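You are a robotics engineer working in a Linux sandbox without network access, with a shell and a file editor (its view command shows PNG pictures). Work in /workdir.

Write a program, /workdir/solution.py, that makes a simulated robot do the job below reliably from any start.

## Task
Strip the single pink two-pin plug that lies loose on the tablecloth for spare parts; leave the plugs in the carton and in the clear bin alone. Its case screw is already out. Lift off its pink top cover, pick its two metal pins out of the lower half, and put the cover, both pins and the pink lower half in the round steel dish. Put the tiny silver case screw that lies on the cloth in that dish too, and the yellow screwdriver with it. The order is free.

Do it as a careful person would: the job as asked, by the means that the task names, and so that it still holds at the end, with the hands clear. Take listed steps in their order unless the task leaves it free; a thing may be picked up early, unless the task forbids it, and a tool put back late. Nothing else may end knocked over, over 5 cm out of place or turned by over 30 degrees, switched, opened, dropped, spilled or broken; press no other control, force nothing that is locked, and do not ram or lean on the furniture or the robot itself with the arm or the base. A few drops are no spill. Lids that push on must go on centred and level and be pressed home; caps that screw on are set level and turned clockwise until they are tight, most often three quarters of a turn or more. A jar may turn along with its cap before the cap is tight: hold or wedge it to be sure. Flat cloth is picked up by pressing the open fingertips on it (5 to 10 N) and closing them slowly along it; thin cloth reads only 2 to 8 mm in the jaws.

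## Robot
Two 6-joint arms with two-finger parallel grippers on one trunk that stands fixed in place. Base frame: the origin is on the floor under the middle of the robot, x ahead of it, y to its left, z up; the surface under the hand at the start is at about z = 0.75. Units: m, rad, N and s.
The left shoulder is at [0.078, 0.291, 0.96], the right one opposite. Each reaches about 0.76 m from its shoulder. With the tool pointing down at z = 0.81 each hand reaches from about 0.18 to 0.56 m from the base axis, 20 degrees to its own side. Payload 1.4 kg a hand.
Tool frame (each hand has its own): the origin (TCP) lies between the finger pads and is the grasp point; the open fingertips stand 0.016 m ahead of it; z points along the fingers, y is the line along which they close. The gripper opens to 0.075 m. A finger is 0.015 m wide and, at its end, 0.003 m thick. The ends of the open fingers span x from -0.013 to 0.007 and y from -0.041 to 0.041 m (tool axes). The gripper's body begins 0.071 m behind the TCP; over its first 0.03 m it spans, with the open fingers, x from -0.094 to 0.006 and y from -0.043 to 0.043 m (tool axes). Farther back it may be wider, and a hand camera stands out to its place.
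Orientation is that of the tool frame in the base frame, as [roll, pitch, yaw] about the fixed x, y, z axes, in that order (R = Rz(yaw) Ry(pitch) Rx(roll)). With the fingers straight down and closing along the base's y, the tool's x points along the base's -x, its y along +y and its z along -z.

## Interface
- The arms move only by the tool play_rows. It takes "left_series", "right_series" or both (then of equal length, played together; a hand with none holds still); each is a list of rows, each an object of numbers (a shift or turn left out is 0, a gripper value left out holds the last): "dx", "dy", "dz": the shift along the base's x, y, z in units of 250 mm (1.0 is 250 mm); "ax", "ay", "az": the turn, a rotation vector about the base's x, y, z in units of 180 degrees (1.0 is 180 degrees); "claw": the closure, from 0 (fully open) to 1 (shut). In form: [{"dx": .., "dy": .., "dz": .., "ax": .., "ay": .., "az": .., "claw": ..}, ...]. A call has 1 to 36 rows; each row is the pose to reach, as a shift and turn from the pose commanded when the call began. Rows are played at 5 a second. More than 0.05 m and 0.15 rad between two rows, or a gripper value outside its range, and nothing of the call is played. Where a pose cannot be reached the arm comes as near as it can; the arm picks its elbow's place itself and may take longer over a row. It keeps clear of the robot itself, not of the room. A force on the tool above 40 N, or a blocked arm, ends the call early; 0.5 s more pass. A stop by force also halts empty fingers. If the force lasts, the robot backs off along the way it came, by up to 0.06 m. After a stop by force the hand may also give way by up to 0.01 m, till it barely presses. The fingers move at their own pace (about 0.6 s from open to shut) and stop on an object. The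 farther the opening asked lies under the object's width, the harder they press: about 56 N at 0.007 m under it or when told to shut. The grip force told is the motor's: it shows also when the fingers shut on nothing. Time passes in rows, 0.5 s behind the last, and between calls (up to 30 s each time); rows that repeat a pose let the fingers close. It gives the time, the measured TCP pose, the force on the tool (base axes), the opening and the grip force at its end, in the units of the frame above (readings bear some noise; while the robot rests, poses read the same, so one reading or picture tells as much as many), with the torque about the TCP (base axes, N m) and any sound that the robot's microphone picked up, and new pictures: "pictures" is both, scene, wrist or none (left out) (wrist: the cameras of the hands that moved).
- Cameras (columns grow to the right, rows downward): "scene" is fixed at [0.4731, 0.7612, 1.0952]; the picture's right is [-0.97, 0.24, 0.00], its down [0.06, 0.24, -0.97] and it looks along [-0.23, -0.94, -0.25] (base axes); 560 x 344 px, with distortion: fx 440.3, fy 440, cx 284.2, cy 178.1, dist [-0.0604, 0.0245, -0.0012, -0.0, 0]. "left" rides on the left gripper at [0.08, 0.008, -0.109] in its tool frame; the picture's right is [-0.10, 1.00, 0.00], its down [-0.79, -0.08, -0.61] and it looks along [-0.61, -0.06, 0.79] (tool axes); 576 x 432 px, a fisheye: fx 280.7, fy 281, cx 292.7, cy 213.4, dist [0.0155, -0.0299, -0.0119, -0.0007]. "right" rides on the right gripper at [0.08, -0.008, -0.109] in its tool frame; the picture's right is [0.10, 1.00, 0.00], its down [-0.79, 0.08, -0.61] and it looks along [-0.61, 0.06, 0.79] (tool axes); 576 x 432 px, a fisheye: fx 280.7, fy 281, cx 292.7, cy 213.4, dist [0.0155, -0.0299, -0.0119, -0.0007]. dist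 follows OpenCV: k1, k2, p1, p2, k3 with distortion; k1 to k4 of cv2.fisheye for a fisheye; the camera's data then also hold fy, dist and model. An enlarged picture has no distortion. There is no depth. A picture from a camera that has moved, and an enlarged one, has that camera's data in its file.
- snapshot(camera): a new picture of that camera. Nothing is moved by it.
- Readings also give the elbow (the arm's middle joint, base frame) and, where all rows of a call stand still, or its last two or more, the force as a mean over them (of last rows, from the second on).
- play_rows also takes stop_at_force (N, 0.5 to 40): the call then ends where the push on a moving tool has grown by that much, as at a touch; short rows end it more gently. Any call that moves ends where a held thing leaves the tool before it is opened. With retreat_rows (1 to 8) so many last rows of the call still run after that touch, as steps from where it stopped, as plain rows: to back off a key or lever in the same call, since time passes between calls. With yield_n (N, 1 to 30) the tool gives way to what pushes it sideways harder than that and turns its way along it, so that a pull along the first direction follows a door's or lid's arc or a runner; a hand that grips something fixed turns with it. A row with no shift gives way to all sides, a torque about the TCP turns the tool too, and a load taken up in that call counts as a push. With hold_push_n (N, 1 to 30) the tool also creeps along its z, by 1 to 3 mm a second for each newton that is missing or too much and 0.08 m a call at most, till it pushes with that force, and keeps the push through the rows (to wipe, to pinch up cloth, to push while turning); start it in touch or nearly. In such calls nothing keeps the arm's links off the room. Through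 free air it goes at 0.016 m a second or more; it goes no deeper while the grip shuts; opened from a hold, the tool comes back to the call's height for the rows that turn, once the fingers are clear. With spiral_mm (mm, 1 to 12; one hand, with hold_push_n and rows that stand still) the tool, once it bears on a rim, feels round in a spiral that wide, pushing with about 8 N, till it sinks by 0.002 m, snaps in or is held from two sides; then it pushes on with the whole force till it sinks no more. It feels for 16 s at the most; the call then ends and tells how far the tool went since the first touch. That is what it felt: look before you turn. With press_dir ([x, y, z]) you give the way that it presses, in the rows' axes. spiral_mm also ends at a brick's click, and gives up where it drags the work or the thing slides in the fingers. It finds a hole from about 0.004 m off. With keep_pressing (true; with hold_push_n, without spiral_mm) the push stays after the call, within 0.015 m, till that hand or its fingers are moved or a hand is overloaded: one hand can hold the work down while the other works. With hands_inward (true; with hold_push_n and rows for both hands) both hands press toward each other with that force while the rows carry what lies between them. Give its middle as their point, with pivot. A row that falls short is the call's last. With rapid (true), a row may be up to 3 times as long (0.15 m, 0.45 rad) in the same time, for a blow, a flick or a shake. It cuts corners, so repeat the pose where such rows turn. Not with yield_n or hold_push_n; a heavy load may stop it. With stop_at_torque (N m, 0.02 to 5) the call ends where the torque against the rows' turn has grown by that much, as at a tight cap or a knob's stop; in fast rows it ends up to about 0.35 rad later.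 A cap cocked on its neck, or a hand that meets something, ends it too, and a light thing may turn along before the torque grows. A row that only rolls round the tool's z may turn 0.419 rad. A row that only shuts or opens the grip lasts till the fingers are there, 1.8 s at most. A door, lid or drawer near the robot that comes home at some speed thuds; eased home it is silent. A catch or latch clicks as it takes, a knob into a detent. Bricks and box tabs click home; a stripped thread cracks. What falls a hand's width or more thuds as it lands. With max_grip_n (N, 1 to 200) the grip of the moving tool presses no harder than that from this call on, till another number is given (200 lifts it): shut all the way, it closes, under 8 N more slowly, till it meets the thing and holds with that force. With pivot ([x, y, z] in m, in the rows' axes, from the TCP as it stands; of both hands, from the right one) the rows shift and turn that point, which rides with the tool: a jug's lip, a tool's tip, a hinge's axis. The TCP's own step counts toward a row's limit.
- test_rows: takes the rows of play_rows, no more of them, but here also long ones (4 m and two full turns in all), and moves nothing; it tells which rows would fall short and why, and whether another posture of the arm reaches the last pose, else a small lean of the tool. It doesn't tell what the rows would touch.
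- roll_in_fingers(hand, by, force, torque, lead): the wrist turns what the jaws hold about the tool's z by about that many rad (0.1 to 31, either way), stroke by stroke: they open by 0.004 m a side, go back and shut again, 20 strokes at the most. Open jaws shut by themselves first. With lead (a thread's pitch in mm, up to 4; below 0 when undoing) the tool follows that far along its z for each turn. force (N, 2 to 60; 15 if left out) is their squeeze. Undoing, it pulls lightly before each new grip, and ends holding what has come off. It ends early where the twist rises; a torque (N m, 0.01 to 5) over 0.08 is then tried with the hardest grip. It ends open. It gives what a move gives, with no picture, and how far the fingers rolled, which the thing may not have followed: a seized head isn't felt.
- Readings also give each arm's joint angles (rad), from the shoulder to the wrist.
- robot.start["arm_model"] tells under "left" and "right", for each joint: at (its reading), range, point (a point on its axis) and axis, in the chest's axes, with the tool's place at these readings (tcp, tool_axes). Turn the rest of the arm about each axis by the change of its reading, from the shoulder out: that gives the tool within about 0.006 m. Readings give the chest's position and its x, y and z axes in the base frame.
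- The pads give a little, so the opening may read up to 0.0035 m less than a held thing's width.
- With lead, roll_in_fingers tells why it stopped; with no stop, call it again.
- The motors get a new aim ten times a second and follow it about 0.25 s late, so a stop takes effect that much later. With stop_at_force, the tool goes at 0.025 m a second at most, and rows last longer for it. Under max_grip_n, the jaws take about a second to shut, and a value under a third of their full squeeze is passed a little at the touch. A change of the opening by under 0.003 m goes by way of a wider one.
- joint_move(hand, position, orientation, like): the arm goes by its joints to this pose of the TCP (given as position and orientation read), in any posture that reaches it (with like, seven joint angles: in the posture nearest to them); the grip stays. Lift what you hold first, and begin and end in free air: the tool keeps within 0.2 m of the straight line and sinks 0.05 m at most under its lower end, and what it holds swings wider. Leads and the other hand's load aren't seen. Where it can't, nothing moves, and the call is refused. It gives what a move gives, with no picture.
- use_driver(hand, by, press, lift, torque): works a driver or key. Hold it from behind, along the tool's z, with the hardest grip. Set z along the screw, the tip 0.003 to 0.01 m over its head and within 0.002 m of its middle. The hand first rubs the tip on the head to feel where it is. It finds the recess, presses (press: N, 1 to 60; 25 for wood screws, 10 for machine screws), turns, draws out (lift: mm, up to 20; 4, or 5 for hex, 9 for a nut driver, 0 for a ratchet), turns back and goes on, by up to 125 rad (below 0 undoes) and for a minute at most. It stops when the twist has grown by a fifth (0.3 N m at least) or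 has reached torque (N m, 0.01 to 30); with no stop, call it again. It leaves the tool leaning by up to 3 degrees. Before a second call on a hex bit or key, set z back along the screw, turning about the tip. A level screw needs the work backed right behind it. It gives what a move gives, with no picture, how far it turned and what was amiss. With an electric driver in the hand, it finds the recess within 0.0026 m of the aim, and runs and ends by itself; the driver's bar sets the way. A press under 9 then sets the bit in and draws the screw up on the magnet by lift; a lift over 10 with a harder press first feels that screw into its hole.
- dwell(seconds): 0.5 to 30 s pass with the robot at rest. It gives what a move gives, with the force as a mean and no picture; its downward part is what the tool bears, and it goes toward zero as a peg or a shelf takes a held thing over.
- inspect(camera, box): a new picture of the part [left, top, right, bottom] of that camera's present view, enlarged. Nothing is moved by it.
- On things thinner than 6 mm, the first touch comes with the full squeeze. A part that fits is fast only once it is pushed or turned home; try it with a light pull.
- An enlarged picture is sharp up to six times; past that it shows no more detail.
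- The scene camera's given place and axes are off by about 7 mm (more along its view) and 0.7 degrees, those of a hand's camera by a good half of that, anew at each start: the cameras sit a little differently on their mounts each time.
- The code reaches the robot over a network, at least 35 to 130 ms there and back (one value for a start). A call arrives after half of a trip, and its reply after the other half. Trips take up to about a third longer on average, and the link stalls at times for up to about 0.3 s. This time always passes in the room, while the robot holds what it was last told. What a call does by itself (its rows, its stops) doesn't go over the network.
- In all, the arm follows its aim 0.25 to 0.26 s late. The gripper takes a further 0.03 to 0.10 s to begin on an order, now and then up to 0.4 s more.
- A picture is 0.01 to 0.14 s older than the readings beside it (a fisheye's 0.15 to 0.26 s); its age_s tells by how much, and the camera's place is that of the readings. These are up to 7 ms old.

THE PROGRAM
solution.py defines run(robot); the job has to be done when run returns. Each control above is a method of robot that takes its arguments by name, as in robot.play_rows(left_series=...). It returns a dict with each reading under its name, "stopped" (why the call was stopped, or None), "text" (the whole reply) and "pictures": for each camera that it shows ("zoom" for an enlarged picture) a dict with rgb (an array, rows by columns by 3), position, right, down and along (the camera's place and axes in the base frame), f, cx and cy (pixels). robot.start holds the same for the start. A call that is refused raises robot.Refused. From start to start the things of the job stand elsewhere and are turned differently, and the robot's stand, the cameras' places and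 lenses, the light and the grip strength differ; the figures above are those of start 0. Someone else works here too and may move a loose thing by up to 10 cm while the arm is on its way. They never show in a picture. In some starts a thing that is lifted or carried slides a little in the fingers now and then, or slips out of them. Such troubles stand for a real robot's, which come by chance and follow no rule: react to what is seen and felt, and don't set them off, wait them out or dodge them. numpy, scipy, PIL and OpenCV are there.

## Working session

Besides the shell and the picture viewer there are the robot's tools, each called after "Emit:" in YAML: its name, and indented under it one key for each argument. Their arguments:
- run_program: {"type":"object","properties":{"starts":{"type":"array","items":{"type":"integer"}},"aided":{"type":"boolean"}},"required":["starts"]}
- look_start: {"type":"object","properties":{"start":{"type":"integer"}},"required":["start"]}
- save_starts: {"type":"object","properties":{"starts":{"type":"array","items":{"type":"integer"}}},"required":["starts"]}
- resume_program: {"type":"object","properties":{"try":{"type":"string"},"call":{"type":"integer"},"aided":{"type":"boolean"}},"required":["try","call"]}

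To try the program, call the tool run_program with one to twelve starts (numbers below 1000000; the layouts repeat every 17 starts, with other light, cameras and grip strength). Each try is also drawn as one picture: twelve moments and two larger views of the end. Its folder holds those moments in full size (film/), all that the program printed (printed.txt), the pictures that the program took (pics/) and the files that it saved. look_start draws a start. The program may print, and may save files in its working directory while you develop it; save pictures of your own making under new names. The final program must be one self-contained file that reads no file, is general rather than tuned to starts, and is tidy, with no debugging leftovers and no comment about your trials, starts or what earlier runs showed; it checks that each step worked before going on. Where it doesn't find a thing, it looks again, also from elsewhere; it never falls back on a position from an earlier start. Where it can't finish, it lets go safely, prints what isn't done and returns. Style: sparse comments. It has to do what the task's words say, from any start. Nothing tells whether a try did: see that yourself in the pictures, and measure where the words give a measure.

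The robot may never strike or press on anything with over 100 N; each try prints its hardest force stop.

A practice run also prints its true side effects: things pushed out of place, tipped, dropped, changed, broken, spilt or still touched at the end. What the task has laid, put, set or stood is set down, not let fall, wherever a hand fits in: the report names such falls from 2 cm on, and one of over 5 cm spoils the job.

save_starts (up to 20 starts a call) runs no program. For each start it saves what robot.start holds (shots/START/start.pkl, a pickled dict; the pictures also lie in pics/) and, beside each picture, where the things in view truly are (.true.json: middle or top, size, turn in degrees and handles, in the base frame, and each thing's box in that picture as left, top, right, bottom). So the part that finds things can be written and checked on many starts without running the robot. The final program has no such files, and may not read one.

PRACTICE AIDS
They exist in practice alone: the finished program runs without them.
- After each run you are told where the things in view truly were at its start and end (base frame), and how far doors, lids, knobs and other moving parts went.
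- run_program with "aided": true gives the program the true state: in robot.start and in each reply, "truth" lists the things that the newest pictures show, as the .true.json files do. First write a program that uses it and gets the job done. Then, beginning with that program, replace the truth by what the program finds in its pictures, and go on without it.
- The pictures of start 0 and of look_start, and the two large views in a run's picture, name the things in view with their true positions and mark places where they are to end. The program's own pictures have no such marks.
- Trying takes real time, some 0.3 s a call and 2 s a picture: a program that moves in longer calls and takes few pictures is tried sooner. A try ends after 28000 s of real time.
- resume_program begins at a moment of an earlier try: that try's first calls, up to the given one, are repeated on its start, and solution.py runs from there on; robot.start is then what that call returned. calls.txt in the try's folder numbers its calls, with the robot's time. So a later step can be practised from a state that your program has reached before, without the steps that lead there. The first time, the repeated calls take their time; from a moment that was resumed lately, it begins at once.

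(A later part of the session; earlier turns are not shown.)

```bash
cd /workdir && cat src/c_cloth.py src/d_things.py
```

```text
CELL = 0.0015
ORIGIN = np.array([0.0, -0.72, TABLE])
MAP_SHAPE = (570, 1000)


def cell_points(ij, z=TABLE):
    ij = np.asarray(ij, float)
    return np.concatenate([ORIGIN[:2] + ij * CELL, np.full(ij.shape[:-1] + (1,), z)], -1)


def cells_of(points):
    return (np.asarray(points)[..., :2] - ORIGIN[:2]) / CELL


def on_map(layer, points):
    return sample(layer, cells_of(points)[..., ::-1], cv2.INTER_NEAREST)


def pattern_of(view):
    """The cloth's pattern in the picture, laid on the map at even contrast, and its weight (0 if unseen)."""
    if 'grey' not in view.cache:
        colour = blur(view.rgb.astype(np.float32), 2) + 15
        view.cache['grey'] = np.sqrt(view.rgb.mean(2, dtype=np.float32) + 4), colour.min(2) > 0.6 * colour.max(2)
    grey, colourless = view.cache['grey']
    coarse = np.stack(np.meshgrid(*(np.arange(0, n, 5) + 2 for n in MAP_SHAPE), indexing='ij'), -1)
    d = (cell_points(coarse) - view.t) @ view.R
    range2 = (d * d).sum(-1)
    footprint = range2 / (view.t[2] - TABLE) / view.focal[0]
    weight = np.where((footprint < 0.004) & (d[..., 2] > 0.45 * np.sqrt(range2)),
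                      np.maximum(footprint / 0.001, 0.8) ** -2, 0)
    u = cv2.resize(view.pixels(d).astype(np.float32), MAP_SHAPE[::-1], interpolation=cv2.INTER_CUBIC)
    weight = cv2.resize(weight.astype(np.float32), MAP_SHAPE[::-1], interpolation=cv2.INTER_NEAREST)
    weight *= cv2.erode(cv2.remap(view.clear * colourless, u, None, cv2.INTER_NEAREST), disc(1))
    seen = (weight > 0).astype(np.float32)

    def smooth(a, size):
        total, count = (cv2.blur(cv2.blur(b, (size, size)), (size, size)) for b in (a * seen, seen))
        return total / (count + 1e-3)

    grey = cv2.remap(grey, u, None, cv2.INTER_LINEAR)
    pattern = smooth(grey, 3) - smooth(grey, 15)
    pattern /= np.sqrt(smooth(pattern * pattern, 29) + 0.03)
    return np.clip(pattern, -2.5, 2.5) * seen, weight


def features_of(pattern, weight):
    image, mask = np.uint8(pattern * 50 + 128), cv2.erode(np.uint8(weight > 0), disc(5))
    marks, looks = cv2.SIFT_create(2000).detectAndCompute(image, mask)
    return np.reshape([mark.pt[::-1] for mark in marks], (-1, 2)), looks


def match_features(a, b):
    """Pairs of table points with like features in a and b, where the two may be centimetres apart."""
    none = np.zeros((2, 0, 3))
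    if min(len(a[0]), len(b[0])) < 10:
        return none
    near = norm(a[0][:, None] - b[0], axis=2) < 0.1 / CELL
    unlike = np.where(near, (a[1] ** 2).sum(1)[:, None] + (b[1] ** 2).sum(1) - 2 * a[1] @ b[1].T, np.inf)
    least, second = np.partition(unlike, 1, axis=1)[:, :2].T
    good = (least < 0.6 * second) & (least <= unlike.min(0)[unlike.argmin(1)])
    if good.sum() < 12:
        return none
    first, other = a[0][good], b[0][unlike.argmin(1)[good]]
    agree = cv2.findHomography(first, other, cv2.RANSAC, 1.5)[1].ravel() > 0
    return cell_points([first[agree], other[agree]]) if agree.sum() >= 12 else none


def match_patches(a, b, search, step, least):
    """Pairs of nearby table points at which the patterns a and b look alike."""
    half = 13
    whole = cv2.blur(np.uint8((a[1] > 0) & (b[1] > 0)) * 100, (2 * half + 1,) * 2) > 97
    edge, found = half + search, []
    for i, j in np.argwhere(whole[edge:-edge:step, edge:-edge:step]) * step + edge:
        score = cv2.matchTemplate(b[0][i - edge:i + edge + 1, j - edge:j + edge + 1],
                                  a[0][i - half:i + half + 1, j - half:j + half + 1], cv2.TM_CCOEFF_NORMED)
        _, best, _, (x, y) = cv2.minMaxLoc(score)
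        if best > least and 0 < min(x, y) and max(x, y) < 2 * search:
            fine = [0.5 * (s[0] - s[2]) / (s[0] - 2 * s[1] + s[2] - 1e-9)
                    for s in (score[y - 1:y + 2, x], score[y, x - 1:x + 2])]
            found.append([(i, j), (i + y - search + fine[0], j + x - search + fine[1])])
    return np.swapaxes(cell_points(np.reshape(found, (-1, 2, 2))), 0, 1)


def landing(t, R, rays):
    """Where rays meet the table, and how that moves with a turn and a shift of the camera."""
    d = apply(R, rays)
    arm = d * (TABLE - t[..., 2:]) / d[:, 2:]
    flat = np.concatenate([np.broadcast_to(np.eye(2), (len(d), 2, 2)), -d[:, :2, None] / d[:, 2:, None]], 2)
    spin = np.stack([np.cross(axis, arm) for axis in np.eye(3)], -1)
    return (t + arm)[:, :2], np.concatenate([flat @ spin, flat], 2)


class ClothMap:
    def __init__(self, views):
        self.total, self.weight = np.zeros((2, *MAP_SHAPE), np.float32)
        self.sums = np.zeros((3, *MAP_SHAPE), np.float32)
        for view in views:
            self.add(view)

    def add(self, view):
        pattern, weight = pattern_of(view)
        self.total += pattern * weight
        self.weight += weight
        self.sums += [pattern * np.sqrt(weight), pattern * pattern * weight, np.sqrt(weight)]

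    def table(self):
        """Where pictures agree on the pattern, and the hull of that: the bare cloth and the table."""
        agreement = (self.sums[0] ** 2 - self.sums[1]) / (self.sums[2] ** 2 - self.weight + 1e-3)
        bare = cv2.morphologyEx(np.uint8(blur(agreement, 7) > 0.3), cv2.MORPH_OPEN, disc(8))
        _, labels, stats, _ = cv2.connectedComponentsWithStats(bare)
        if len(stats) < 2:
            raise Trouble('the tablecloth is not in sight')
        bare = np.uint8(labels == 1 + np.argmax(stats[1:, cv2.CC_STAT_AREA]))
        hull = cv2.fillConvexPoly(np.zeros_like(bare), cv2.convexHull(cv2.findNonZero(bare)), 1)
        return cv2.morphologyEx(bare, cv2.MORPH_CLOSE, disc(12)), hull

    def locate(self, view, rough=False):
        """Corrects the view's pose so that it fits the map; False if it does not."""
        known = self.total / (self.weight + 1e-9), self.weight
        t0, R0 = view.t, view.R
        prior = np.r_[[0.04 if rough else 0.01] * 3, [0.015 if rough else 0.003] * 3] ** -2.0
        stages = [(lambda seen: match_features(features_of(*seen), features_of(*known)), 0.002),
                  (lambda seen: match_patches(seen, known, 6, 14, 0.6), 0.001),
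                  (lambda seen: match_patches(seen, known, 3, 9, 0.7), 0.0003)]
        for match, noise in stages[not rough:]:
            a, b = match(pattern_of(view))
            miss = np.zeros(0)
            if len(a) < 8:
                break
            rays = view.rays(view.project(a))
            for widen in (8, 4, 2, 1, 1, 1):
                at, J = landing(view.t, view.R, rays)
                error = at - b[:, :2]
                miss = norm(error, axis=1)
                w = 0.25 / ((widen * noise) ** 2 + miss ** 2)
                moved = np.r_[turn_between(R0, view.R), view.t - t0]
                step = -np.linalg.solve(np.einsum('n,nij,nik->jk', w, J, J) + np.diag(prior),
                                        np.einsum('n,nij,ni->j', w, J, error) + prior * moved)
                view.R, view.t = turn(step[:3]) @ view.R, view.t + step[3:]
        if (miss < 0.0007).sum() < max(15, 0.5 * len(miss)):
            view.t, view.R = t0, R0
            return False
        return True


def adjust_bundle(views, marks, match, noise):
    """Moves the views till their matched marks agree; gives each one's count of matches that do."""
    pairs = []
    for i, first in enumerate(views):
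        for j, second in enumerate(views[:i]):
            a, b = match(marks[i], marks[j])
            if len(a) > 3:
                pairs.append((i, j, first.rays(first.project(a)), second.rays(second.project(b))))
    before = [(v.t, v.R) for v in views]
    n, prior = len(views), np.repeat((0.05, 0.02), 3) ** -2.0
    for widen in (16, 8, 4, 2, 1, 1, 1, 1, 1):
        H, g, shrink, counts = np.kron(np.eye(n), np.diag(prior)), np.zeros((n, 6)), np.zeros(n), np.zeros(n)
        for i, j, rays_i, rays_j in pairs:
            a, Ja = landing(views[i].t, views[i].R, rays_i)
            b, Jb = landing(views[j].t, views[j].R, rays_j)
            miss2 = ((a - b) ** 2).sum(1)
            w = 0.25 / ((widen * noise) ** 2 + miss2)
            J, index = np.concatenate([Ja, -Jb], 2), np.r_[6 * i:6 * i + 6, 6 * j:6 * j + 6]
            H[np.ix_(index, index)] += np.einsum('n,nij,nik->jk', w, J, J)
            g.ravel()[index] += np.einsum('n,nij,ni->j', w, J, a - b)
            shrink[[i, j]] += w @ miss2 / (views[i].t[2] + views[j].t[2] - 2 * TABLE)
            counts[[i, j]] += (miss2 < (2.5 * noise) ** 2).sum()
        # A smaller map has smaller misses; that must not count as a better fit.
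        g[:, 5] -= shrink
        g += prior * [np.r_[turn_between(R, v.R), v.t - t] for v, (t, R) in zip(views, before)]
        for v, step in zip(views, -np.linalg.solve(H, g.ravel()).reshape(n, 6)):
            v.R, v.t = turn(step[:3]) @ v.R, v.t + step[3:]
    return counts


def regauge(g, t, R):
    """Shifts, turns and scales camera poses about the table's plane."""
    middle, spin = np.array([0.4, 0, TABLE]), turn(g[2] * UP)
    return middle + [g[0], g[1], 0] + (1 + g[3]) * (t - middle) @ spin.T, spin @ R


def fit_arms(arms):
    """Finds the arms' errors together with the map's true place and scale, which it returns."""
    def misfit(x):
        return np.concatenate([arm.misfit(e, lambda t, R: regauge(x[:4], t, R))
                               for arm, e in zip(arms, x[4:].reshape(len(arms), -1))])

    x = least_squares(misfit, np.r_[np.zeros(4), np.tile(ERROR_MEAN, len(arms))], loss='soft_l1', f_scale=2,
                      x_scale=np.r_[[0.01] * 4, np.tile(ERROR_SPREAD, len(arms))], max_nfev=25).x
    for arm, e in zip(arms, x[4:].reshape(len(arms), -1)):
        arm.errors, arm.drift = e, (np.eye(3), np.zeros(3))
        arm.sightings = [(q, *regauge(x[:4], t, R)) for q, t, R in arm.sightings]
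    return x[:4]


RIM, RIM_RADIUS = TABLE + 0.042, 0.075
FLOOR, FLOOR_RADIUS = TABLE + 0.014, 0.0635
# Boxes (from x, to x, half width, bottom, top) about the place where a thing is gripped.
# A shell is the cover or the lower half by itself.
SHAPES = {'plug': [(-0.0215, 0.0215, 0.014, 0, 0.016)],
          'shell': [(-0.0215, 0.0215, 0.014, 0, 0.008)],
          'pin': [(-0.004, 0.004, 0.003, 0, 0.009), (0.004, 0.025, 0.001, 0, 0.007)],
          'flat pin': [(-0.004, 0.004, 0.0045, 0, 0.006), (0.004, 0.025, 0.0032, 0, 0.004)],
          'screw': [(-0.0075, 0.0075, 0.0025, 0, 0.005)],
          'upright screw': [(-0.0025, 0.0025, 0.0025, 0, 0.015)],
          'screwdriver': [(-0.0325, 0.0325, 0.0085, 0, 0.017), (0.0325, 0.1085, 0.002, 0.0065, 0.0105)]}


def outline(side, step):
    """A clockwise outline from the corners (x, half width, height) of one side, all in mm."""
    side = np.array(side) * 1e-3
    return trace(np.r_[side, side[::-1] * [1, -1, 1], side[:1]], step * 1e-3)


PLUG_SIDE = [(-21.3, 12), (-17, 9.8), (-12.8, 9), (-8.5, 10.3), (-3.5, 13.8), (21.3, 13.8)]
OUTLINES = {'plug': outline([(x, y, 15.6) for x, y in PLUG_SIDE], 2),
            'shell': outline([(x, y, 7.6) for x, y in PLUG_SIDE], 2),
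            'pin': outline([(-4, 3, 6.8), (4, 3, 6.8), (4, 0.75, 6.5), (24, 0.75, 6.5)], 1),
            'flat pin': outline([(-4, 3.5, 5.8), (4, 3.5, 5.8), (4, 3.1, 3.7), (24, 3.1, 3.7)], 1),
            'screw': outline([(-7.3, 1.2, 1.2), (5.5, 1.2, 2.4), (5.5, 2.6, 2.5), (6.8, 2.6, 2.5), (7.5, 1, 2.5)], 0.7),
            'screwdriver': outline([(36, 1.7, 8.5), (85, 1.7, 8.5)], 2)}
CIRCLE = trace(heading(np.linspace(0, 2 * np.pi, 49)), 1)
DISH_OUTLINE = np.r_[CIRCLE * RIM_RADIUS + (RIM - TABLE) * UP, CIRCLE * FLOOR_RADIUS + 0.012 * UP]


class Thing:
    def __init__(self, shape, p, yaw, score=1.0, base=TABLE):
        self.shape, self.score = shape, score
        self.kind = 'shell' if shape == 'plug' else shape.split()[-1]
        self.p, self.yaw = np.r_[p[:2], base], yaw
        self.R = turn(yaw * UP)
        self.height = SHAPES[shape][0][-1]

    def points(self, step=0.003):
        boxes = [grid(np.linspace(a, b, int((b - a) / step) + 2), np.linspace(-w, w, int(2 * w / step) + 2), (low, high))
                 for a, b, w, low, high in SHAPES[self.shape]]
        return self.p + np.concatenate(boxes) @ self.R.T

    def boxes(self, grow):
        return [self.p + grid((a - grow, b + grow), (-w - grow, w + grow), (low, high + grow)) @ self.R.T
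                for a, b, w, low, high in SHAPES[self.shape]]

    def carried(self, grip, p, R, base):
        """The thing as it lies on the base, once the fingers have taken it from the grip to this pose."""
        change = R @ grip.R.T
        axis = change @ heading(self.yaw)
        return Thing(self.shape, p + change @ (self.p - grip.p), np.arctan2(axis[1], axis[0]), base=base)

    def distance(self, points):
        """How far the points lie from the thing, seen from above."""
        return norm((np.asarray(points)[..., None, :] - self.points(0.008))[..., :2], axis=-1).min(-1)


def dish_points(dish):
    return dish + np.r_[CIRCLE[:, 0] * (RIM_RADIUS + 0.002) + (RIM - TABLE) * UP, CIRCLE[:, 0] * 0.068]


def near_part(view, z):
    """The near part of a wide picture from above, a millimetre to the pixel, and its colours against the cloth's."""
    half = min(1.5 * (view.t[2] - TABLE), 0.36)
    above = view.from_above(np.r_[view.t[:2] + 0.5 * half * view.R[:2, 2], z], half, 1000)
    rgb = above.rgb.astype(np.float32) + 4
    greyish = (above.clear > 0) & (rgb.min(2) > 0.55 * rgb.max(2))
    return above, np.moveaxis(rgb / (np.median(rgb[greyish], 0) if greyish.any() else 255), -1, 0)


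def patches(mask, close, trim):
    """The connected parts of the mask, with gaps and spurs of up to these radii gone."""
    solid = cv2.morphologyEx(mask.astype(np.uint8), cv2.MORPH_CLOSE, disc(close))
    count, labels, stats, _ = cv2.connectedComponentsWithStats(cv2.morphologyEx(solid, cv2.MORPH_OPEN, disc(trim)))
    return [labels == k for k in range(1, count) if stats[k, cv2.CC_STAT_AREA] > 30]


def points_of(view, mask, z):
    return view.ground(np.argwhere(mask)[:, ::-1], z)


def axis_of(points):
    """The middle, direction, length and width of a patch."""
    mean = points.mean(0)
    along = np.linalg.eigh(np.cov(points[:, :2].T))[1][:, 1]
    yaw = np.arctan2(along[1], along[0])
    local = (points - mean) @ turn(yaw * UP)
    return mean + turn(yaw * UP) @ (local.min(0) + local.max(0)) / 2, yaw, *np.ptp(local, axis=0)[:2]


def find_dish(views, around, half):
    """The dish's middle on the table, or None."""
    def score(x, soft):
        lines = DISH_OUTLINE + np.c_[x, np.full(len(x), TABLE)][:, None, None]
        each = [view.edge_match(view.project(lines), soft) * (view.slope(lines[:, :, 0]) < 2) for view in views]
        return np.sort(np.mean(each, 2), 0)[-3:].mean(0)

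    guesses = grid(span(half, 0.004), span(half, 0.004))
    top, x = best_of(score, guesses[norm(guesses, axis=1) <= half] + around[:2], [0.004, 0.004], 3.5)
    debug('dish', round(top, 2), x)
    return np.r_[x, TABLE] if top > 0.26 else None


def fit_lines(view, shape, lines, guesses, steps, base):
    """The thing whose lines, shifted and turned by about one of the guesses (x, y, yaw), best lie on edges."""
    def score(x, soft):
        moved = lines.reshape(-1, 3) @ turn(-x[:, 2:] * UP) + np.c_[x[:, :2], np.full(len(x), base)][:, None]
        top = moved.reshape(len(x), *lines.shape)
        match = view.edge_match(view.project(top), soft)
        if 'screw' not in shape:
            along, sight = top[:, :, 1] - top[:, :, 0], view.t - top[:, :, 0]
            facing = along[..., 0] * sight[..., 1] > along[..., 1] * sight[..., 0]
            foot = view.edge_match(view.project(top * [1, 1, 0] + (base + 0.0004) * UP), soft)
            match = np.where(facing, 0.4 * match + 0.6 * foot, match)
        return match.mean(1)

    soft = max(0.75 * steps[0] * view.per_metre(np.r_[guesses[0, :2], base]), 1.5)
    top, x = best_of(score, guesses, steps, soft, keep=3)
    return Thing(shape, x, x[2], top, base)


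def fit_shapes(view, shapes, middle, yaws, slack, step, base):
    """Each of the shapes fitted to the picture about the point in its middle."""
    fits = []
    for shape in shapes:
        near = view.ground(view.project(middle), base + 0.6 * SHAPES[shape][0][-1])
        guesses = grid(near[0] + span(slack, step), near[1] + span(slack, step), np.r_[yaws, yaws + np.pi])
        fits.append(fit_lines(view, shape, OUTLINES[shape], guesses, [step, step, yaws[1] - yaws[0]], base))
    return fits


def find_shells(view, allowed):
    """What looks like the loose plug or one of its shells in a wide picture."""
    above, (red, _, blue) = near_part(view, TABLE + 0.01)
    coarse = np.clip(np.where(above.clear, red, 1)[::6, ::6] * 40, 0, 255).astype(np.uint8)
    contrast = red / (cv2.resize(cv2.medianBlur(coarse, 15), red.shape) / 40 + 0.01)
    found = []
    for patch in patches((above.clear > 0) & (contrast > 1.35) & (blue > 0.55 * red), 1, 5):
        middle, yaw, length, width = axis_of(points_of(above, patch, TABLE + 0.01))
        if 0.03 < length < 0.075 and 0.02 < width < 0.055 and patch.sum() > 500 and allowed(middle):
            fits = fit_shapes(view, ('plug', 'shell'), middle, yaw + span(0.8, 0.15), 0.0061, 0.002, TABLE)
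            thing = max(fits, key=lambda fit: fit.score)
            thing.score *= min(1, np.median(contrast[patch]) / 2.2)
            found.append(thing)
    return [thing for thing in found if thing.score > 0.33]


def fit_shell(view, guess, plug_odds):
    """The whole plug or one shell where a close view from above bears the guess out, or None."""
    plug, shell = fit_shapes(view, ('plug', 'shell'), guess.p + 0.6 * guess.height * UP, guess.yaw + span(0.25, 0.06),
                             0.0061, 0.0015, TABLE)
    debug('shell?', round(plug.score, 2), round(shell.score, 2), plug.p, shell.p)
    thing = plug if plug_odds * plug.score > shell.score else shell
    return thing if thing.score > 0.3 else None


def stands_out(view, thing):
    """Whether the place of a shell is much lighter than the cloth about it."""
    def redness(points):
        return np.median(sample(view.rgb, view.project(points[view.sees(points)]))[:, 0])

    top = thing.p + grid(span(0.019, 0.001), span(0.008, 0.001), [0.006]) @ thing.R.T
    about = thing.p + np.r_[0.032 * CIRCLE[:, 0], 0.038 * CIRCLE[:, 0], 0.044 * CIRCLE[:, 0]]
    debug('stands out', view.sees(top).sum(), view.sees(top).any() and redness(top) / redness(about))
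    return view.sees(top).sum() > 20 and redness(top) > 1.35 * redness(about)


def find_handles(view, allowed, base=TABLE):
    """Yellow handles in a wide picture, which seldom shows at which end the shaft is."""
    above, (red, green, blue) = near_part(view, base + 0.0085)
    inner = cv2.erode(above.clear, disc(2), borderValue=0)
    found = []
    for patch in patches((above.clear > 0) & (blue < 0.55 * green) & (green > 0.6 * red) & (red > 0.9), 5, 2):
        middle, yaw, length, width = axis_of(points_of(above, patch, base + 0.0085))
        if 0.052 < length < 0.08 and 0.014 < width < 0.03 and patch.sum() > 680 and inner[patch].all() and allowed(middle):
            found.append(Thing('screwdriver', middle, yaw, 1 / (1 + view.slope(middle)), base))
    return found


def find_shaft(view, handle):
    """The screwdriver with its shaft at the end where a close view from above shows it, or None."""
    fit, = fit_shapes(view, ['screwdriver'], handle.p + 0.01 * UP, handle.yaw + span(0.07, 0.015), 0.0021, 0.001, TABLE)
    debug('shaft', round(fit.score, 2))
    return Thing('screwdriver', handle.p, fit.yaw) if fit.score > 0.27 else None


def sharp_spots(view, base=TABLE):
    """Small sharp patches in a close view from above, as (mask, whether seen whole)."""
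    mm = view.per_metre(view.ground(view.size / 2, base)) * 1e-3
    sharp = view.sharpness()[0] * cv2.erode(view.clear, disc(2))
    dense = blur(sharp, 0.5 * mm)
    level = 0.06 + 3 * blur(np.minimum(sharp, 0.15), 12 * mm)
    standing_out = blur(dense, 0.6 * mm) > 1.6 * level
    inner = cv2.erode(view.clear, disc(mm + 2), borderValue=0)
    return [(spot, inner[spot].all()) for spot in patches(dense > level, 1.2 * mm, 0)
            if spot.sum() > 4 * mm * mm and standing_out[spot].any() and np.ptp(np.argwhere(spot), axis=0).max() < 70 * mm]


def lies_there(view, thing, others):
    """Whether a close view from above shows sharp edges at the thing's place that are not the others'."""
    points = points_of(view, view.sharpness()[0] * cv2.erode(view.clear, disc(2)) > 0.25, thing.p[2] + 0.004)[::3]
    own = np.all([thing.distance(points) < 0.025] + [other.distance(points) > 0.004 for other in others], 0)
    debug('lies there', round(3 * own.sum() / view.per_metre(thing.p) ** 2 * 1e6))
    return 3 * own.sum() / view.per_metre(thing.p) ** 2 > 12e-6


def fit_upright_screw(view, spot, base):
    heads = np.unique(np.round(points_of(view, spot, base + 0.014) / 0.0005), axis=0) * 0.0005
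    slope, away = view.slope(heads.mean(0)) + 0.01, np.arctan2(*(heads.mean(0) - view.t)[1::-1])
    near = CIRCLE[::2][CIRCLE[::2, :, 0].mean(1) < 0]
    rings = [near * radius + z * UP for radius, z in ((0.0026, 0.013), (0.0021, 0.0143), (-0.0024, 0.0143))]
    shank = [trace([(0, y, 0), (0, y, max(0.013 - 0.003 / slope, 0.001))], 0.0006 / slope) for y in (-0.0012, 0.0012)]
    guesses = np.c_[heads[:, :2], np.full(len(heads), away)]
    return fit_lines(view, 'upright screw', np.concatenate(rings + shank), guesses, [0.0005, 0.0005, 0.01], base)


def find_small(view, base=TABLE):
    """The pins and screws in a close view from above."""
    rgb = blur(view.rgb.astype(np.float32), 1.5) + 4
    red, green, blue = np.moveaxis(rgb / np.median(rgb[view.clear > 0], 0), -1, 0)
    brassy = (blue < 0.62 * red) & (green > 0.6 * red) & (blue < 0.8 * green)
    mm = view.per_metre(view.ground(view.size / 2, base)) * 1e-3
    for patch in patches(brassy, mm, mm):
        brassy &= ~patch | (np.ptp(np.argwhere(patch), axis=0).max() < 25 * mm)
    found = []
    for spot, whole in sharp_spots(view, base):
        filled = cv2.morphologyEx(spot.astype(np.uint8), cv2.MORPH_CLOSE, disc(3 * mm)) > 0
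        blocks = [block for block in patches(filled & brassy, mm, 1.8 * mm) if 28 < block.sum() / mm ** 2 < 150]
        middle, yaw, length, width = axis_of(points_of(view, spot, base + 0.004))
        groups = [fit_shapes(view, ('pin', 'flat pin'), points_of(view, block, base + 0.005).mean(0),
                             np.arange(0, np.pi, 0.05), 0.0017, 0.0008, base) for block in blocks]
        if whole and not blocks and length < 0.03 and width < 0.011:
            groups.append([fit_upright_screw(view, spot, base),
                           *fit_shapes(view, ['screw'], middle, yaw + span(0.21, 0.1), 0.0031, 0.0006, base)])
        for fits in groups:
            debug('small?', [(fit.shape, round(fit.score, 2)) for fit in fits], fits[0].p)
        found += [max(fits, key=lambda fit: fit.score) for fits in groups]
    return [thing for thing in found if thing.score > (0.3 if thing.kind == 'pin' else 0.4)]
```

```bash
cd /workdir && cat src/e_rig.py src/f_plan.py src/dev_rec.py
```

```text
# Poses of the left hand (x, y, z, yaw, pitch); the right hand's are mirrored.
SURVEY = [(0.40, 0.16, 0.93, -0.3, 0.0), (0.38, 0.13, 0.86, 0.7, 0.0), (0.53, 0.14, 0.88, -0.2, 0.45),
          (0.48, 0.34, 0.92, 0.5, 0.15), (0.33, 0.33, 0.85, -1.2, -0.1), (0.29, 0.17, 0.90, -0.5, -0.25)]
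PARK = (0.25, 0.42, 0.92, 0.6, 0.0)


def hand_pose(arm, x, y, z, yaw, pitch):
    return np.array([x, arm.side * y, z]), attitude(arm.side * yaw, pitch)


class Rig:
    """The robot, moving and seeing in the frame of the cloth map."""

    def __init__(self, robot):
        self.robot = robot
        self.arms = [Arm(robot.start, name) for name in ('left', 'right')]
        self.cloth, self.views = ClothMap([]), []
        self.bare = self.table = None

    def other(self, arm):
        return self.arms[arm.side > 0]

    def call(self, name, **arguments):
        try:
            reply = getattr(self.robot, name)(**arguments)
        except self.robot.Refused as refusal:
            raise Trouble(f'{name} was refused: {refusal}')
        for arm in self.arms:
            if arm.name + '_position' in reply:
                arm.read(reply)
        return reply

    def play(self, aims, **options):
        """Plays joint aims {arm: rows}."""
        count = max(map(len, aims.values()))
        aims = {arm: list(q) + [q[-1]] * (count - len(q)) for arm, q in aims.items()}
        for first in range(0, count, 36):
            series = {arm.name + '_series': arm.rows(q[first:first + 36], arm.opening) for arm, q in aims.items()}
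            reply = self.call('play_rows', **series, pictures='none', **options)
            for arm, q in aims.items():
                arm.aim = q[first:first + 36][-1]
            short = 'out of reach' in reply['text']
            if not reply['stopped'] and not short and any(norm(arm.lead()) > 0.02 for arm in aims):
                self.rest()
                short = any(norm(arm.lead()) > 0.03 for arm in aims)
            if reply['stopped'] or short:
                for arm in aims:
                    arm.aim, arm.astray = arm.q, True
                    arm.least_room = min(arm.least_room + 0.1 * short, 0.55)
                raise Trouble(reply['stopped'] or 'the arm fell short')

    def regain(self, arm):
        """A stop leaves the commanded pose unknown; this sets it anew."""
        aim = arm.q
        p, R = arm.chain(aim)[:2]
        self.call('joint_move', hand=arm.name, position=p.tolist(), like=np.insert(aim, 2, 0).tolist(),
                  orientation=Rotation.from_matrix(R).as_euler('xyz').tolist())
        arm.aim, arm.astray = aim, False
        debug('regained', arm.lead() * 1000)

    def rest(self):
        for _ in range(8):
            before = np.array([arm.pose[0] for arm in self.arms])
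            self.call('dwell', seconds=0.5)
            if np.abs([arm.pose[0] for arm in self.arms] - before).max() < 0.0005:
                break

    def move(self, arm, *poses, speed=0.03):
        if poses:
            aims = arm.path(poses, speed)
            self.play({arm: aims + aims[-1:] * 2})

    def grip(self, arm, opening, **options):
        arm.opening = min(opening, FULL_OPEN)
        self.play({arm: [arm.aim] * 3}, **options)

    def settle(self, arm, p, within):
        """Creeps to the place and takes the strain off the sticky joints; False if something is in the way."""
        debug('settling', (arm.pose[0] - p) * 1000, arm.lead() * 1000)
        for tries in range(30):
            error = p - arm.pose[0]
            if norm(error * [0.6, 0.6, 1]) < within * (1 + 0.04 * tries) or norm(arm.lead()) > 0.013:
                break
            self.play({arm: [arm.shifted_aim(np.clip(0.6 * error, -0.004, 0.004))] * 2})
        debug('settled', tries, (arm.pose[0] - p) * 1000, arm.lead() * 1000, arm.force)
        self.play({arm: [arm.q] * 2})
        return norm(error) < 0.002 + 2 * within

    def place_view(self, arm, picture):
        view = View(picture)
        view.t, view.R = arm.camera(arm.q)[:2]
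        p, R = arm.pose
        for side, k in grid((-1, 1), range(len(FINGER) - 1)):
            view.hide(p + finger_points(np.linspace(*FINGER[k:k + 2, 0], 3), side, max(arm.width, 0)) @ R.T)
        view.hide(p + grid((0.008, -0.04, -0.09), (-0.05, 0, 0.05), (-0.075, -0.12)) @ R.T)
        if arm.load is not None:
            view.hide(p + arm.load @ R.T)
        if view.dist is not None:
            view.clear &= cv2.circle(0 * view.clear, np.int32(view.centre), int(view.focal[0]), 1, -1)
        slack = 0.001 if arm.measured else 0.01
        view.clear = cv2.erode(view.clear, disc(1 + slack * view.focal[0] / 0.15))
        return view

    def snapshot(self, arm):
        return self.call('snapshot', camera=arm.name)['pictures'][arm.name]

    def look(self, arm):
        """A hand picture, located on the cloth; the arm learns its true place from it."""
        self.rest()
        view = arm.wide = self.place_view(arm, self.snapshot(arm))
        debug_before = arm.pose[0]
        view.located = self.cloth.locate(view) or self.cloth.locate(view, rough=True)
        if view.located:
            arm.learn(view)
        debug('look', arm.name, view.located, (arm.pose[0] - debug_before) * 1000)
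        return view

    def enlarge(self, arm, u, size):
        u = np.clip(u, size, arm.wide.size - size)
        return self.call('inspect', camera=arm.name, box=np.int32(np.r_[u - size, u + size]).tolist())['pictures']['zoom']

    def zoom(self, arm, point, half):
        """A close view from above, after a look, that reaches up to half metres to each side of the point."""
        wide = arm.wide
        u = wide.project(point)
        size = max(min(half * wide.per_metre(point), (305 - norm(u - wide.centre)) / 1.41, 100), 48)
        view = self.place_view(arm, self.enlarge(arm, u, size))
        return view.from_above(point, half, np.clip(view.per_metre(point), 2500, min(6000, 350 / half)))

    def measure_fingers(self, arm):
        ends = np.array([(-0.012, s * FULL_OPEN / 2, 0) for s in (-1, 1)]) @ arm.mount[0] + arm.tip_in_camera
        arm.measure_fingers([View(self.enlarge(arm, u, 58)) for u in arm.wide.pixels(ends)])

    def survey(self, poses):
        """Maps the cloth with both hands and finds the arms' errors."""
        shots = []
        for k in range(-1, len(poses)):
            if k >= 0:
                aims = {arm: arm.path([hand_pose(arm, *poses[k if arm.side > 0 else -1 - k])], 0.035)
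                        for arm in self.arms}
                self.play({arm: q + q[-1:] * 2 for arm, q in aims.items()})
            self.rest()
            for arm in self.arms:
                picture = self.snapshot(arm)
                arm.wide = View(picture)
                if not arm.measured:
                    self.measure_fingers(arm)
                arm.wide = self.place_view(arm, picture)
                shots.append((arm, arm.q, arm.wide))
        self.calibrate(shots)

    def calibrate(self, shots):
        """Joins the survey's pictures, given as (arm, joint angles, view), into the map."""
        views = [view for _, _, view in shots]
        for _ in range(2):
            counts = adjust_bundle(views, [features_of(*pattern_of(view)) for view in views], match_features, 0.001)
            debug('features', counts)
        views = [view for view, count in zip(views, counts) if count > 30]
        for _ in range(2):
            table = ClothMap(views).table()[1]
            marks = [(pattern, weight * table) for pattern, weight in map(pattern_of, views)]
            counts = adjust_bundle(views, marks, lambda a, b: match_patches(a, b, 4, 20, 0.8), 0.0003)
            views = [view for view, count in zip(views, counts) if count > 50]
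            debug('matches', counts)
        for arm in self.arms:
            arm.sightings = [(q, view.t, view.R) for owner, q, view in shots if owner is arm and view in views]
            if len(arm.sightings) < 3 or not arm.measured:
                raise Trouble(f"the {arm.name} hand's camera could not be calibrated")
        gauge = fit_arms(self.arms)
        self.views = views
        for view in self.views:
            view.t, view.R = regauge(gauge, view.t, view.R)
        self.cloth = ClothMap(self.views)
        self.bare, self.table = self.cloth.table()

    def extend_map(self, view):
        if view.located:
            self.cloth.add(view)
            bare, table = self.cloth.table()
            self.bare, self.table = self.bare | bare, self.table | table


def along(slack):
    """Turns of the hand that put the pads along a thing or nearly so, with their costs."""
    return [(k * np.pi + s * slack, 0.7 * abs(s)) for s in (0, -1, 1) for k in (0, 1)]


# The soft arms may hang two centimetres under their aim while they travel.
CRUISE = RIM + 0.036
SHELL_HOLDS = [(0.006, 0, 0.028, 0), (0.006, np.pi, 0.028, 0), (0, np.pi / 2, 0.043, 1.5), (0, -np.pi / 2, 0.043, 1.5)]
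# For each shape: the ways to hold it (place along it, turn, width, cost), the height of the pads' middle
# and of the fingertips over its base, the most that the fingers may lean sideways, and the squeeze.
GRIPS = {'plug': (SHELL_HOLDS, 0.0135, 0.0117, 0.0, 20),
         'shell': (SHELL_HOLDS, 0.005, 0.002, 0.0, 20),
         'pin': ([(0, t, 0.006, cost) for t, cost in along(0.25)], 0.004, 0.0015, 0.3, 20),
         'flat pin': ([(0, t, 0.009, cost) for t, cost in along(0.25)], 0.003, 0.001, 0.1, 20),
         'screw': ([(0.003, t, 0.005, cost) for t, cost in along(0.3)], 0.002, -0.0005, 0.0, 15),
         'upright screw': ([(0, t, 0.005, 0) for t in np.arange(0, 6.2, 0.3)], 0.012, 0.005, 0.2, 15),
         'screwdriver': ([(x, t, 0.017, 30 * abs(x) + cost) for x in (0.002, -0.012) for t, cost in along(0.15)],
                         0.0085, 0.002, 0.3, 35)}


class Hold:
    """A fingertip pose for gripping or letting go."""

    def __init__(self, cost, arm, p, R, width, opening):
        self.cost, self.arm, self.p, self.R, self.width, self.opening = cost, arm, p, R, width, opening


def relief(things, dish, margin):
    """The heights of what stands on the table, grown sideways by the margin."""
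    away = norm(cell_points(np.moveaxis(np.indices(MAP_SHAPE), 0, -1)) - dish, axis=-1)
    heights = np.interp(away, [FLOOR_RADIUS, 0.0705, RIM_RADIUS], [FLOOR, RIM, RIM], right=TABLE).astype(np.float32)
    for thing in things:
        points = thing.points()
        cells = np.clip(np.round(cells_of(points)).astype(int), 0, np.array(MAP_SHAPE) - 1)
        np.maximum.at(heights, tuple(cells.T), points[:, 2])
    return cv2.dilate(heights, disc(margin / CELL))


def touch_height(heights, points, p, R):
    """The fingertips' height at which points that ride with the hand meet the heights, for each pose."""
    offsets = points @ np.swapaxes(R, -1, -2)
    return (on_map(heights, p[..., None, :] + offsets) - offsets[..., 2]).max(-1)


def cruising(p, R, load=None):
    """The place over p at which the open hand and its load just pass over everything."""
    points = hand_points(FULL_OPEN) if load is None else np.r_[hand_points(0.03), load]
    lowest = (points @ np.swapaxes(R, -1, -2))[..., 2].min(-1)
    return np.concatenate([p[..., :2], (CRUISE - lowest)[..., None]], -1)


def posture_cost(arm, p, R, load=None):
    """Infinite where the pose, or the one over it, is out of reach; high where it nearly is."""
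    over = np.maximum(cruising(p, R, load) - 0.015 * UP, p + 0.01 * UP)
    room = np.minimum(arm.reach(p, R)[1], arm.reach(over, R)[1] + 0.15)
    twist = wrap(angles_of(R)[:, 0] - arm.bearing(p))
    return np.where(room > arm.least_room, (twist / 2.2) ** 2 + 6 * (1 - room) ** 2, np.inf)


def plan_look(arms, point, height, twist):
    """The arm and the pose, with the fingertips at the height, from which the point is best seen; or None."""
    slope, turned, lean = grid((0.35, 0.5, 0.65, 0.8), twist + span(1.5, 0.5), np.arange(-0.2, 0.65, 0.1)).T
    plans = []
    for arm in arms:
        yaw = arm.bearing(point) + turned
        R = turn(-lean[:, None] * heading(arm.bearing(point) + np.pi / 2)) @ attitude(yaw)
        ahead = R @ arm.mount[0] @ arm.tip_in_camera
        sight = (slope[:, None] * heading(yaw) - UP) * (height - ahead[:, 2:] - TABLE)
        p = point * [1, 1, 0] + TABLE * UP - sight + ahead
        off_axis = np.arccos((sight * (R @ arm.mount[0][:, 2])).sum(1) / norm(sight, axis=1))
        cost = 5 * slope + (off_axis / 0.5) ** 4 + (lean / 0.4) ** 2 + np.abs(turned - twist) + posture_cost(arm, p, R)
        k = np.argmin(cost)
        plans.append((cost[k] + 2 * norm(arm.pose[0] - point), arm, p[k], R[k]))
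    cost, *plan = min(plans, key=lambda plan: plan[0])
    return plan if np.isfinite(cost) else None


def plan_grip(arms, thing, others, dish):
    """The best way to take the thing, with the way on to the dish in mind; or None."""
    holds, middle, low, lean, _ = GRIPS[thing.shape]
    choice, pitch, roll, gap = grid(range(len(holds)), np.arange(-0.3, 0.71, 0.1), span(lean + 0.01, 0.1), (0.016, 0.01)).T
    place, turned, width, cost = np.array(holds)[choice.astype(int)].T
    R, opening = attitude(thing.yaw + turned, pitch, roll), width + gap
    point = thing.p + place[:, None] * heading(thing.yaw) + middle * UP
    rise = low - middle + 0.005 * np.abs(np.sin(pitch)) + opening / 2 * np.abs(np.sin(roll))
    p = point + R[:, :, 2] * (rise / R[:, 2, 2])[:, None]
    cost = cost + (pitch / 0.45) ** 2 + (roll / 0.2) ** 2 + (gap < 0.015)
    for margin, penalty in ((0.0015, 30), (0.004, 3), (0.008, 1)):
        heights = relief(others, dish, margin)
        heights[heights <= TABLE] -= 0.01
        for size in np.unique(opening):
            same = opening == size
            cost[same] += penalty * (touch_height(heights, hand_points(size), p[same], R[same]) > p[same, 2] - margin / 2)
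    plans = []
    for arm in arms:
        needed = (arm.radius(dish) - 0.48) / 0.23
        carry = 6 if needed > 0.6 else np.minimum((np.maximum(needed - pitch, 0) / 0.3) ** 2, 6) + max(needed, 0)
        total = cost + carry + posture_cost(arm, p, R)
        k = np.argmin(total)
        plans.append(Hold(total[k], arm, p[k], R[k], width[k], opening[k]))
    best = min(plans, key=lambda plan: plan.cost)
    debug('grip plan', thing.shape, [round(plan.cost, 1) for plan in plans], best.arm.name, best.p, np.degrees(angles_of(best.R)).round(), best.opening)
    return best if np.isfinite(best.cost) else None


def plan_release(grip, thing, others, dish, spots, spot_cost):
    """The best way to set the held thing down at one of the spots, or None."""
    arm, random = grip.arm, np.random.default_rng(0)
    opening = grip.width + 0.008
    load = (thing.points(0.006) - grip.p) @ grip.R
    middle = (thing.p + thing.height / 2 * UP - grip.p) @ grip.R
    _, pitch, roll = angles_of(grip.R)
    tight, roomy = (relief(others, dish, margin) for margin in (0.0045, 0.009))
    count = 5000
    x = np.c_[spots[random.integers(len(spots), size=count), :2], random.uniform(-1.8, 1.8, count),
              pitch + random.uniform(-0.4, 0.7, count) * random.integers(2, size=count),
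              roll + random.normal(0, 0.2, count) * random.integers(2, size=count)]
    best = None
    for spread in (1.0, 0.6, 0.3, 0):
        x[:, 3:] = np.clip(x[:, 3:], -0.4, (0.7, 0.4))
        spot = np.c_[x[:, :2], np.full(len(x), spots[0, 2])]
        R = attitude(arm.bearing(spot) + x[:, 2], x[:, 3], x[:, 4])
        p = spot - R @ middle
        lowest = [np.maximum(touch_height(heights, load, p, R), touch_height(heights, hand_points(opening), p, R))
                  for heights in (tight, roomy)]
        fall = lowest[0] - p[:, 2] - thing.height / 2
        p[:, 2] = lowest[0] + 0.0005
        cost = np.interp(fall, (0, 0.015, 0.035), (0, 5, 25), right=np.inf) + np.minimum((lowest[1] - lowest[0]) / 0.005, 1.5)
        cost += ((x[:, 3] - pitch) / 0.4) ** 2 + ((x[:, 4] - roll) / 0.25) ** 2
        cost += spot_cost(p[:, None] + load @ np.swapaxes(R, 1, 2))
        lean = (R[:, :, 2] * heading(arm.bearing(p))).sum(1)
        order = np.argsort(cost + (x[:, 2] / 2.2) ** 2 + 40 * np.maximum(arm.radius(p) - 0.49 - 0.23 * lean, 0) ** 0.5)[:400]
        cost = cost[order] + posture_cost(arm, p[order], R[order], load)
        k = order[np.argmin(cost)]
        if not np.isfinite(cost.min()):
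            break
        best = Hold(cost.min(), arm, p[k], R[k], grip.width, opening)
        debug_fall = fall[k]
        elite = x[order[np.argsort(cost)[:10]]]
        x = np.r_[elite, np.repeat(elite, 100, 0) + spread * random.normal(size=(1000, 5)) * [0.006, 0.006, 0.15, 0.06, 0.04]]
    debug('release plan', best and (round(best.cost, 1), best.p - dish * [1, 1, 0], np.degrees(angles_of(best.R)).round(), 'fall', round(debug_fall * 1000, 1)))
    return best


import pickle as _pickle, time as _time, traceback as _tb
np.set_printoptions(precision=3, suppress=True, linewidth=200, legacy='1.25')
_state = dict(robot=None, lines=[], views=[], t0=_time.process_time())


def debug(*a):
    r = _state['robot']
    _state['lines'].append(f'[c{len(r._log) - 1} p{r._pic}] ' + ' '.join(str(x) for x in a))


def print(*a, _print=print):
    debug('PRINT', *a)
    if a and isinstance(a[0], Exception) and not isinstance(a[0], Trouble):
        debug(_tb.format_exc())
    if _state.get('last') != str(a):
        _print(f"[c{len(_state['robot']._log) - 1}]", *[str(x)[:150] for x in a])
    _state['last'] = str(a)


def dev_look(job, arm, thing):
    if DEV_LOOKS and arm.load is None:
        view = job.rig.look(arm)
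        job.rig.zoom(arm, thing.p + 0.004 * UP, 0.04)
        debug('dev', thing.shape, thing.p, thing.yaw)
    elif DEV_LOOKS:
        job.rig.look(arm)
        job.rig.zoom(arm, arm.pose[0], 0.03)


class Recorder:
    def __init__(self, robot):
        self._robot, self._log, self._pic = robot, [], 0
        self.Refused = robot.Refused
        self.start = robot.start
        self._keep('start', {}, robot.start)

    def _keep(self, name, args, r):
        light = {k: v for k, v in r.items() if k != 'pictures'}
        light['pictures'] = {c: {k: v for k, v in p.items() if k != 'rgb'} for c, p in (r.get('pictures') or {}).items()}
        self._pic += bool(r.get('pictures'))
        self._log.append((name, args, light))
        if r.get('stopped'):
            debug('STOPPED', r['stopped'], '|', r['text'][:300])

    def __getattr__(self, name):
        def call(**args):
            r = getattr(self._robot, name)(**args)
            self._keep(name, args, r)
            return r
        return call


_place = Rig.place_view
def _place_view(self, arm, picture):
    view = _place(self, arm, picture)
    view.call, view.arm, view.tip, view.held = len(self.robot._log) - 1, arm.name, arm.pose, arm.load is not None
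    _state['views'].append(view)
    for old in _state['views'][14:-6]: old.cache = {}
    return view
Rig.place_view = _place_view


_deliver, _approach = Job.deliver, Job.approach
def _chance(what):
    left = _state.setdefault('faults', list(DEV_FAULTS))
    if what in left:
        left.remove(what); debug('INJECT', what)
        return True
    return False
def _rng():
    return _state.setdefault('rng', np.random.default_rng(int(abs(_state['robot'].start['left_position'][0]) * 1e4)))
def _deliver_with_faults(self):
    thing, grip = self.held
    arm, rig = grip.arm, self.rig
    for name, part in (('drop', _rng().uniform(0, 0.45)), ('dishdrop', _rng().uniform(0.8, 1.0))):
        if _chance(f'{name} {thing.kind}'):
            place = self.plan_into_dish(thing, grip) or grip
            self.park(rig.other(arm))
            aims = arm.path([(cruising(place.p, place.R, arm.load), place.R)], 0.03)
            rig.play({arm: aims[:int(part * len(aims)) + 1]})
            rig.grip(arm, arm.width + 0.012)
            rig.grip(arm, 0.0)
            arm.aim, arm.astray = arm.q, True
            raise Trouble('injected slip')
    if _chance('move dish'):
        d = _rng().uniform(0.05, 0.1) * heading(_rng().uniform(0, 6.28))
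        self.dish = self.dish + d
        for t in self.stored: t.p = t.p + d
    return _deliver(self)
def _approach_with_faults(self, thing):
    if _chance(f'move {thing.kind}'):
        for _ in range(50):
            p = thing.p + _rng().uniform(0.03, 0.1) * heading(_rng().uniform(0, 6.28))
            if self.on_cloth(p) and norm(p - self.dish) > 0.12 and p[0] > 0.27 and min(a.radius(p) for a in self.rig.arms) < 0.58:
                thing.p = p
                break
    return _approach(self, thing)
Job.deliver, Job.approach = _deliver_with_faults, _approach_with_faults


def run(robot):
    robot = _state['robot'] = Recorder(robot)
    job = Job(robot)
    try:
        job.do()
        print(job.report())
    except Exception:
        print(_tb.format_exc()[-900:])
    finally:
        views = [dict({k: x for k, x in v.__dict__.items() if k not in ('rgb', 'cache', 'clear')}, clear=cv2.imencode('.png', v.clear)[1]) for v in _state['views']]
        _pickle.dump(dict(log=robot._log, views=views, dish=job.dish, things=[t.__dict__ for t in job.stored + job.lying]), open('log.pkl', 'wb'))
        debug('cpu', round(_time.process_time() - _state['t0']))
        open('debug.txt', 'w').write('\n'.join(_state['lines']) + '\n')
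```

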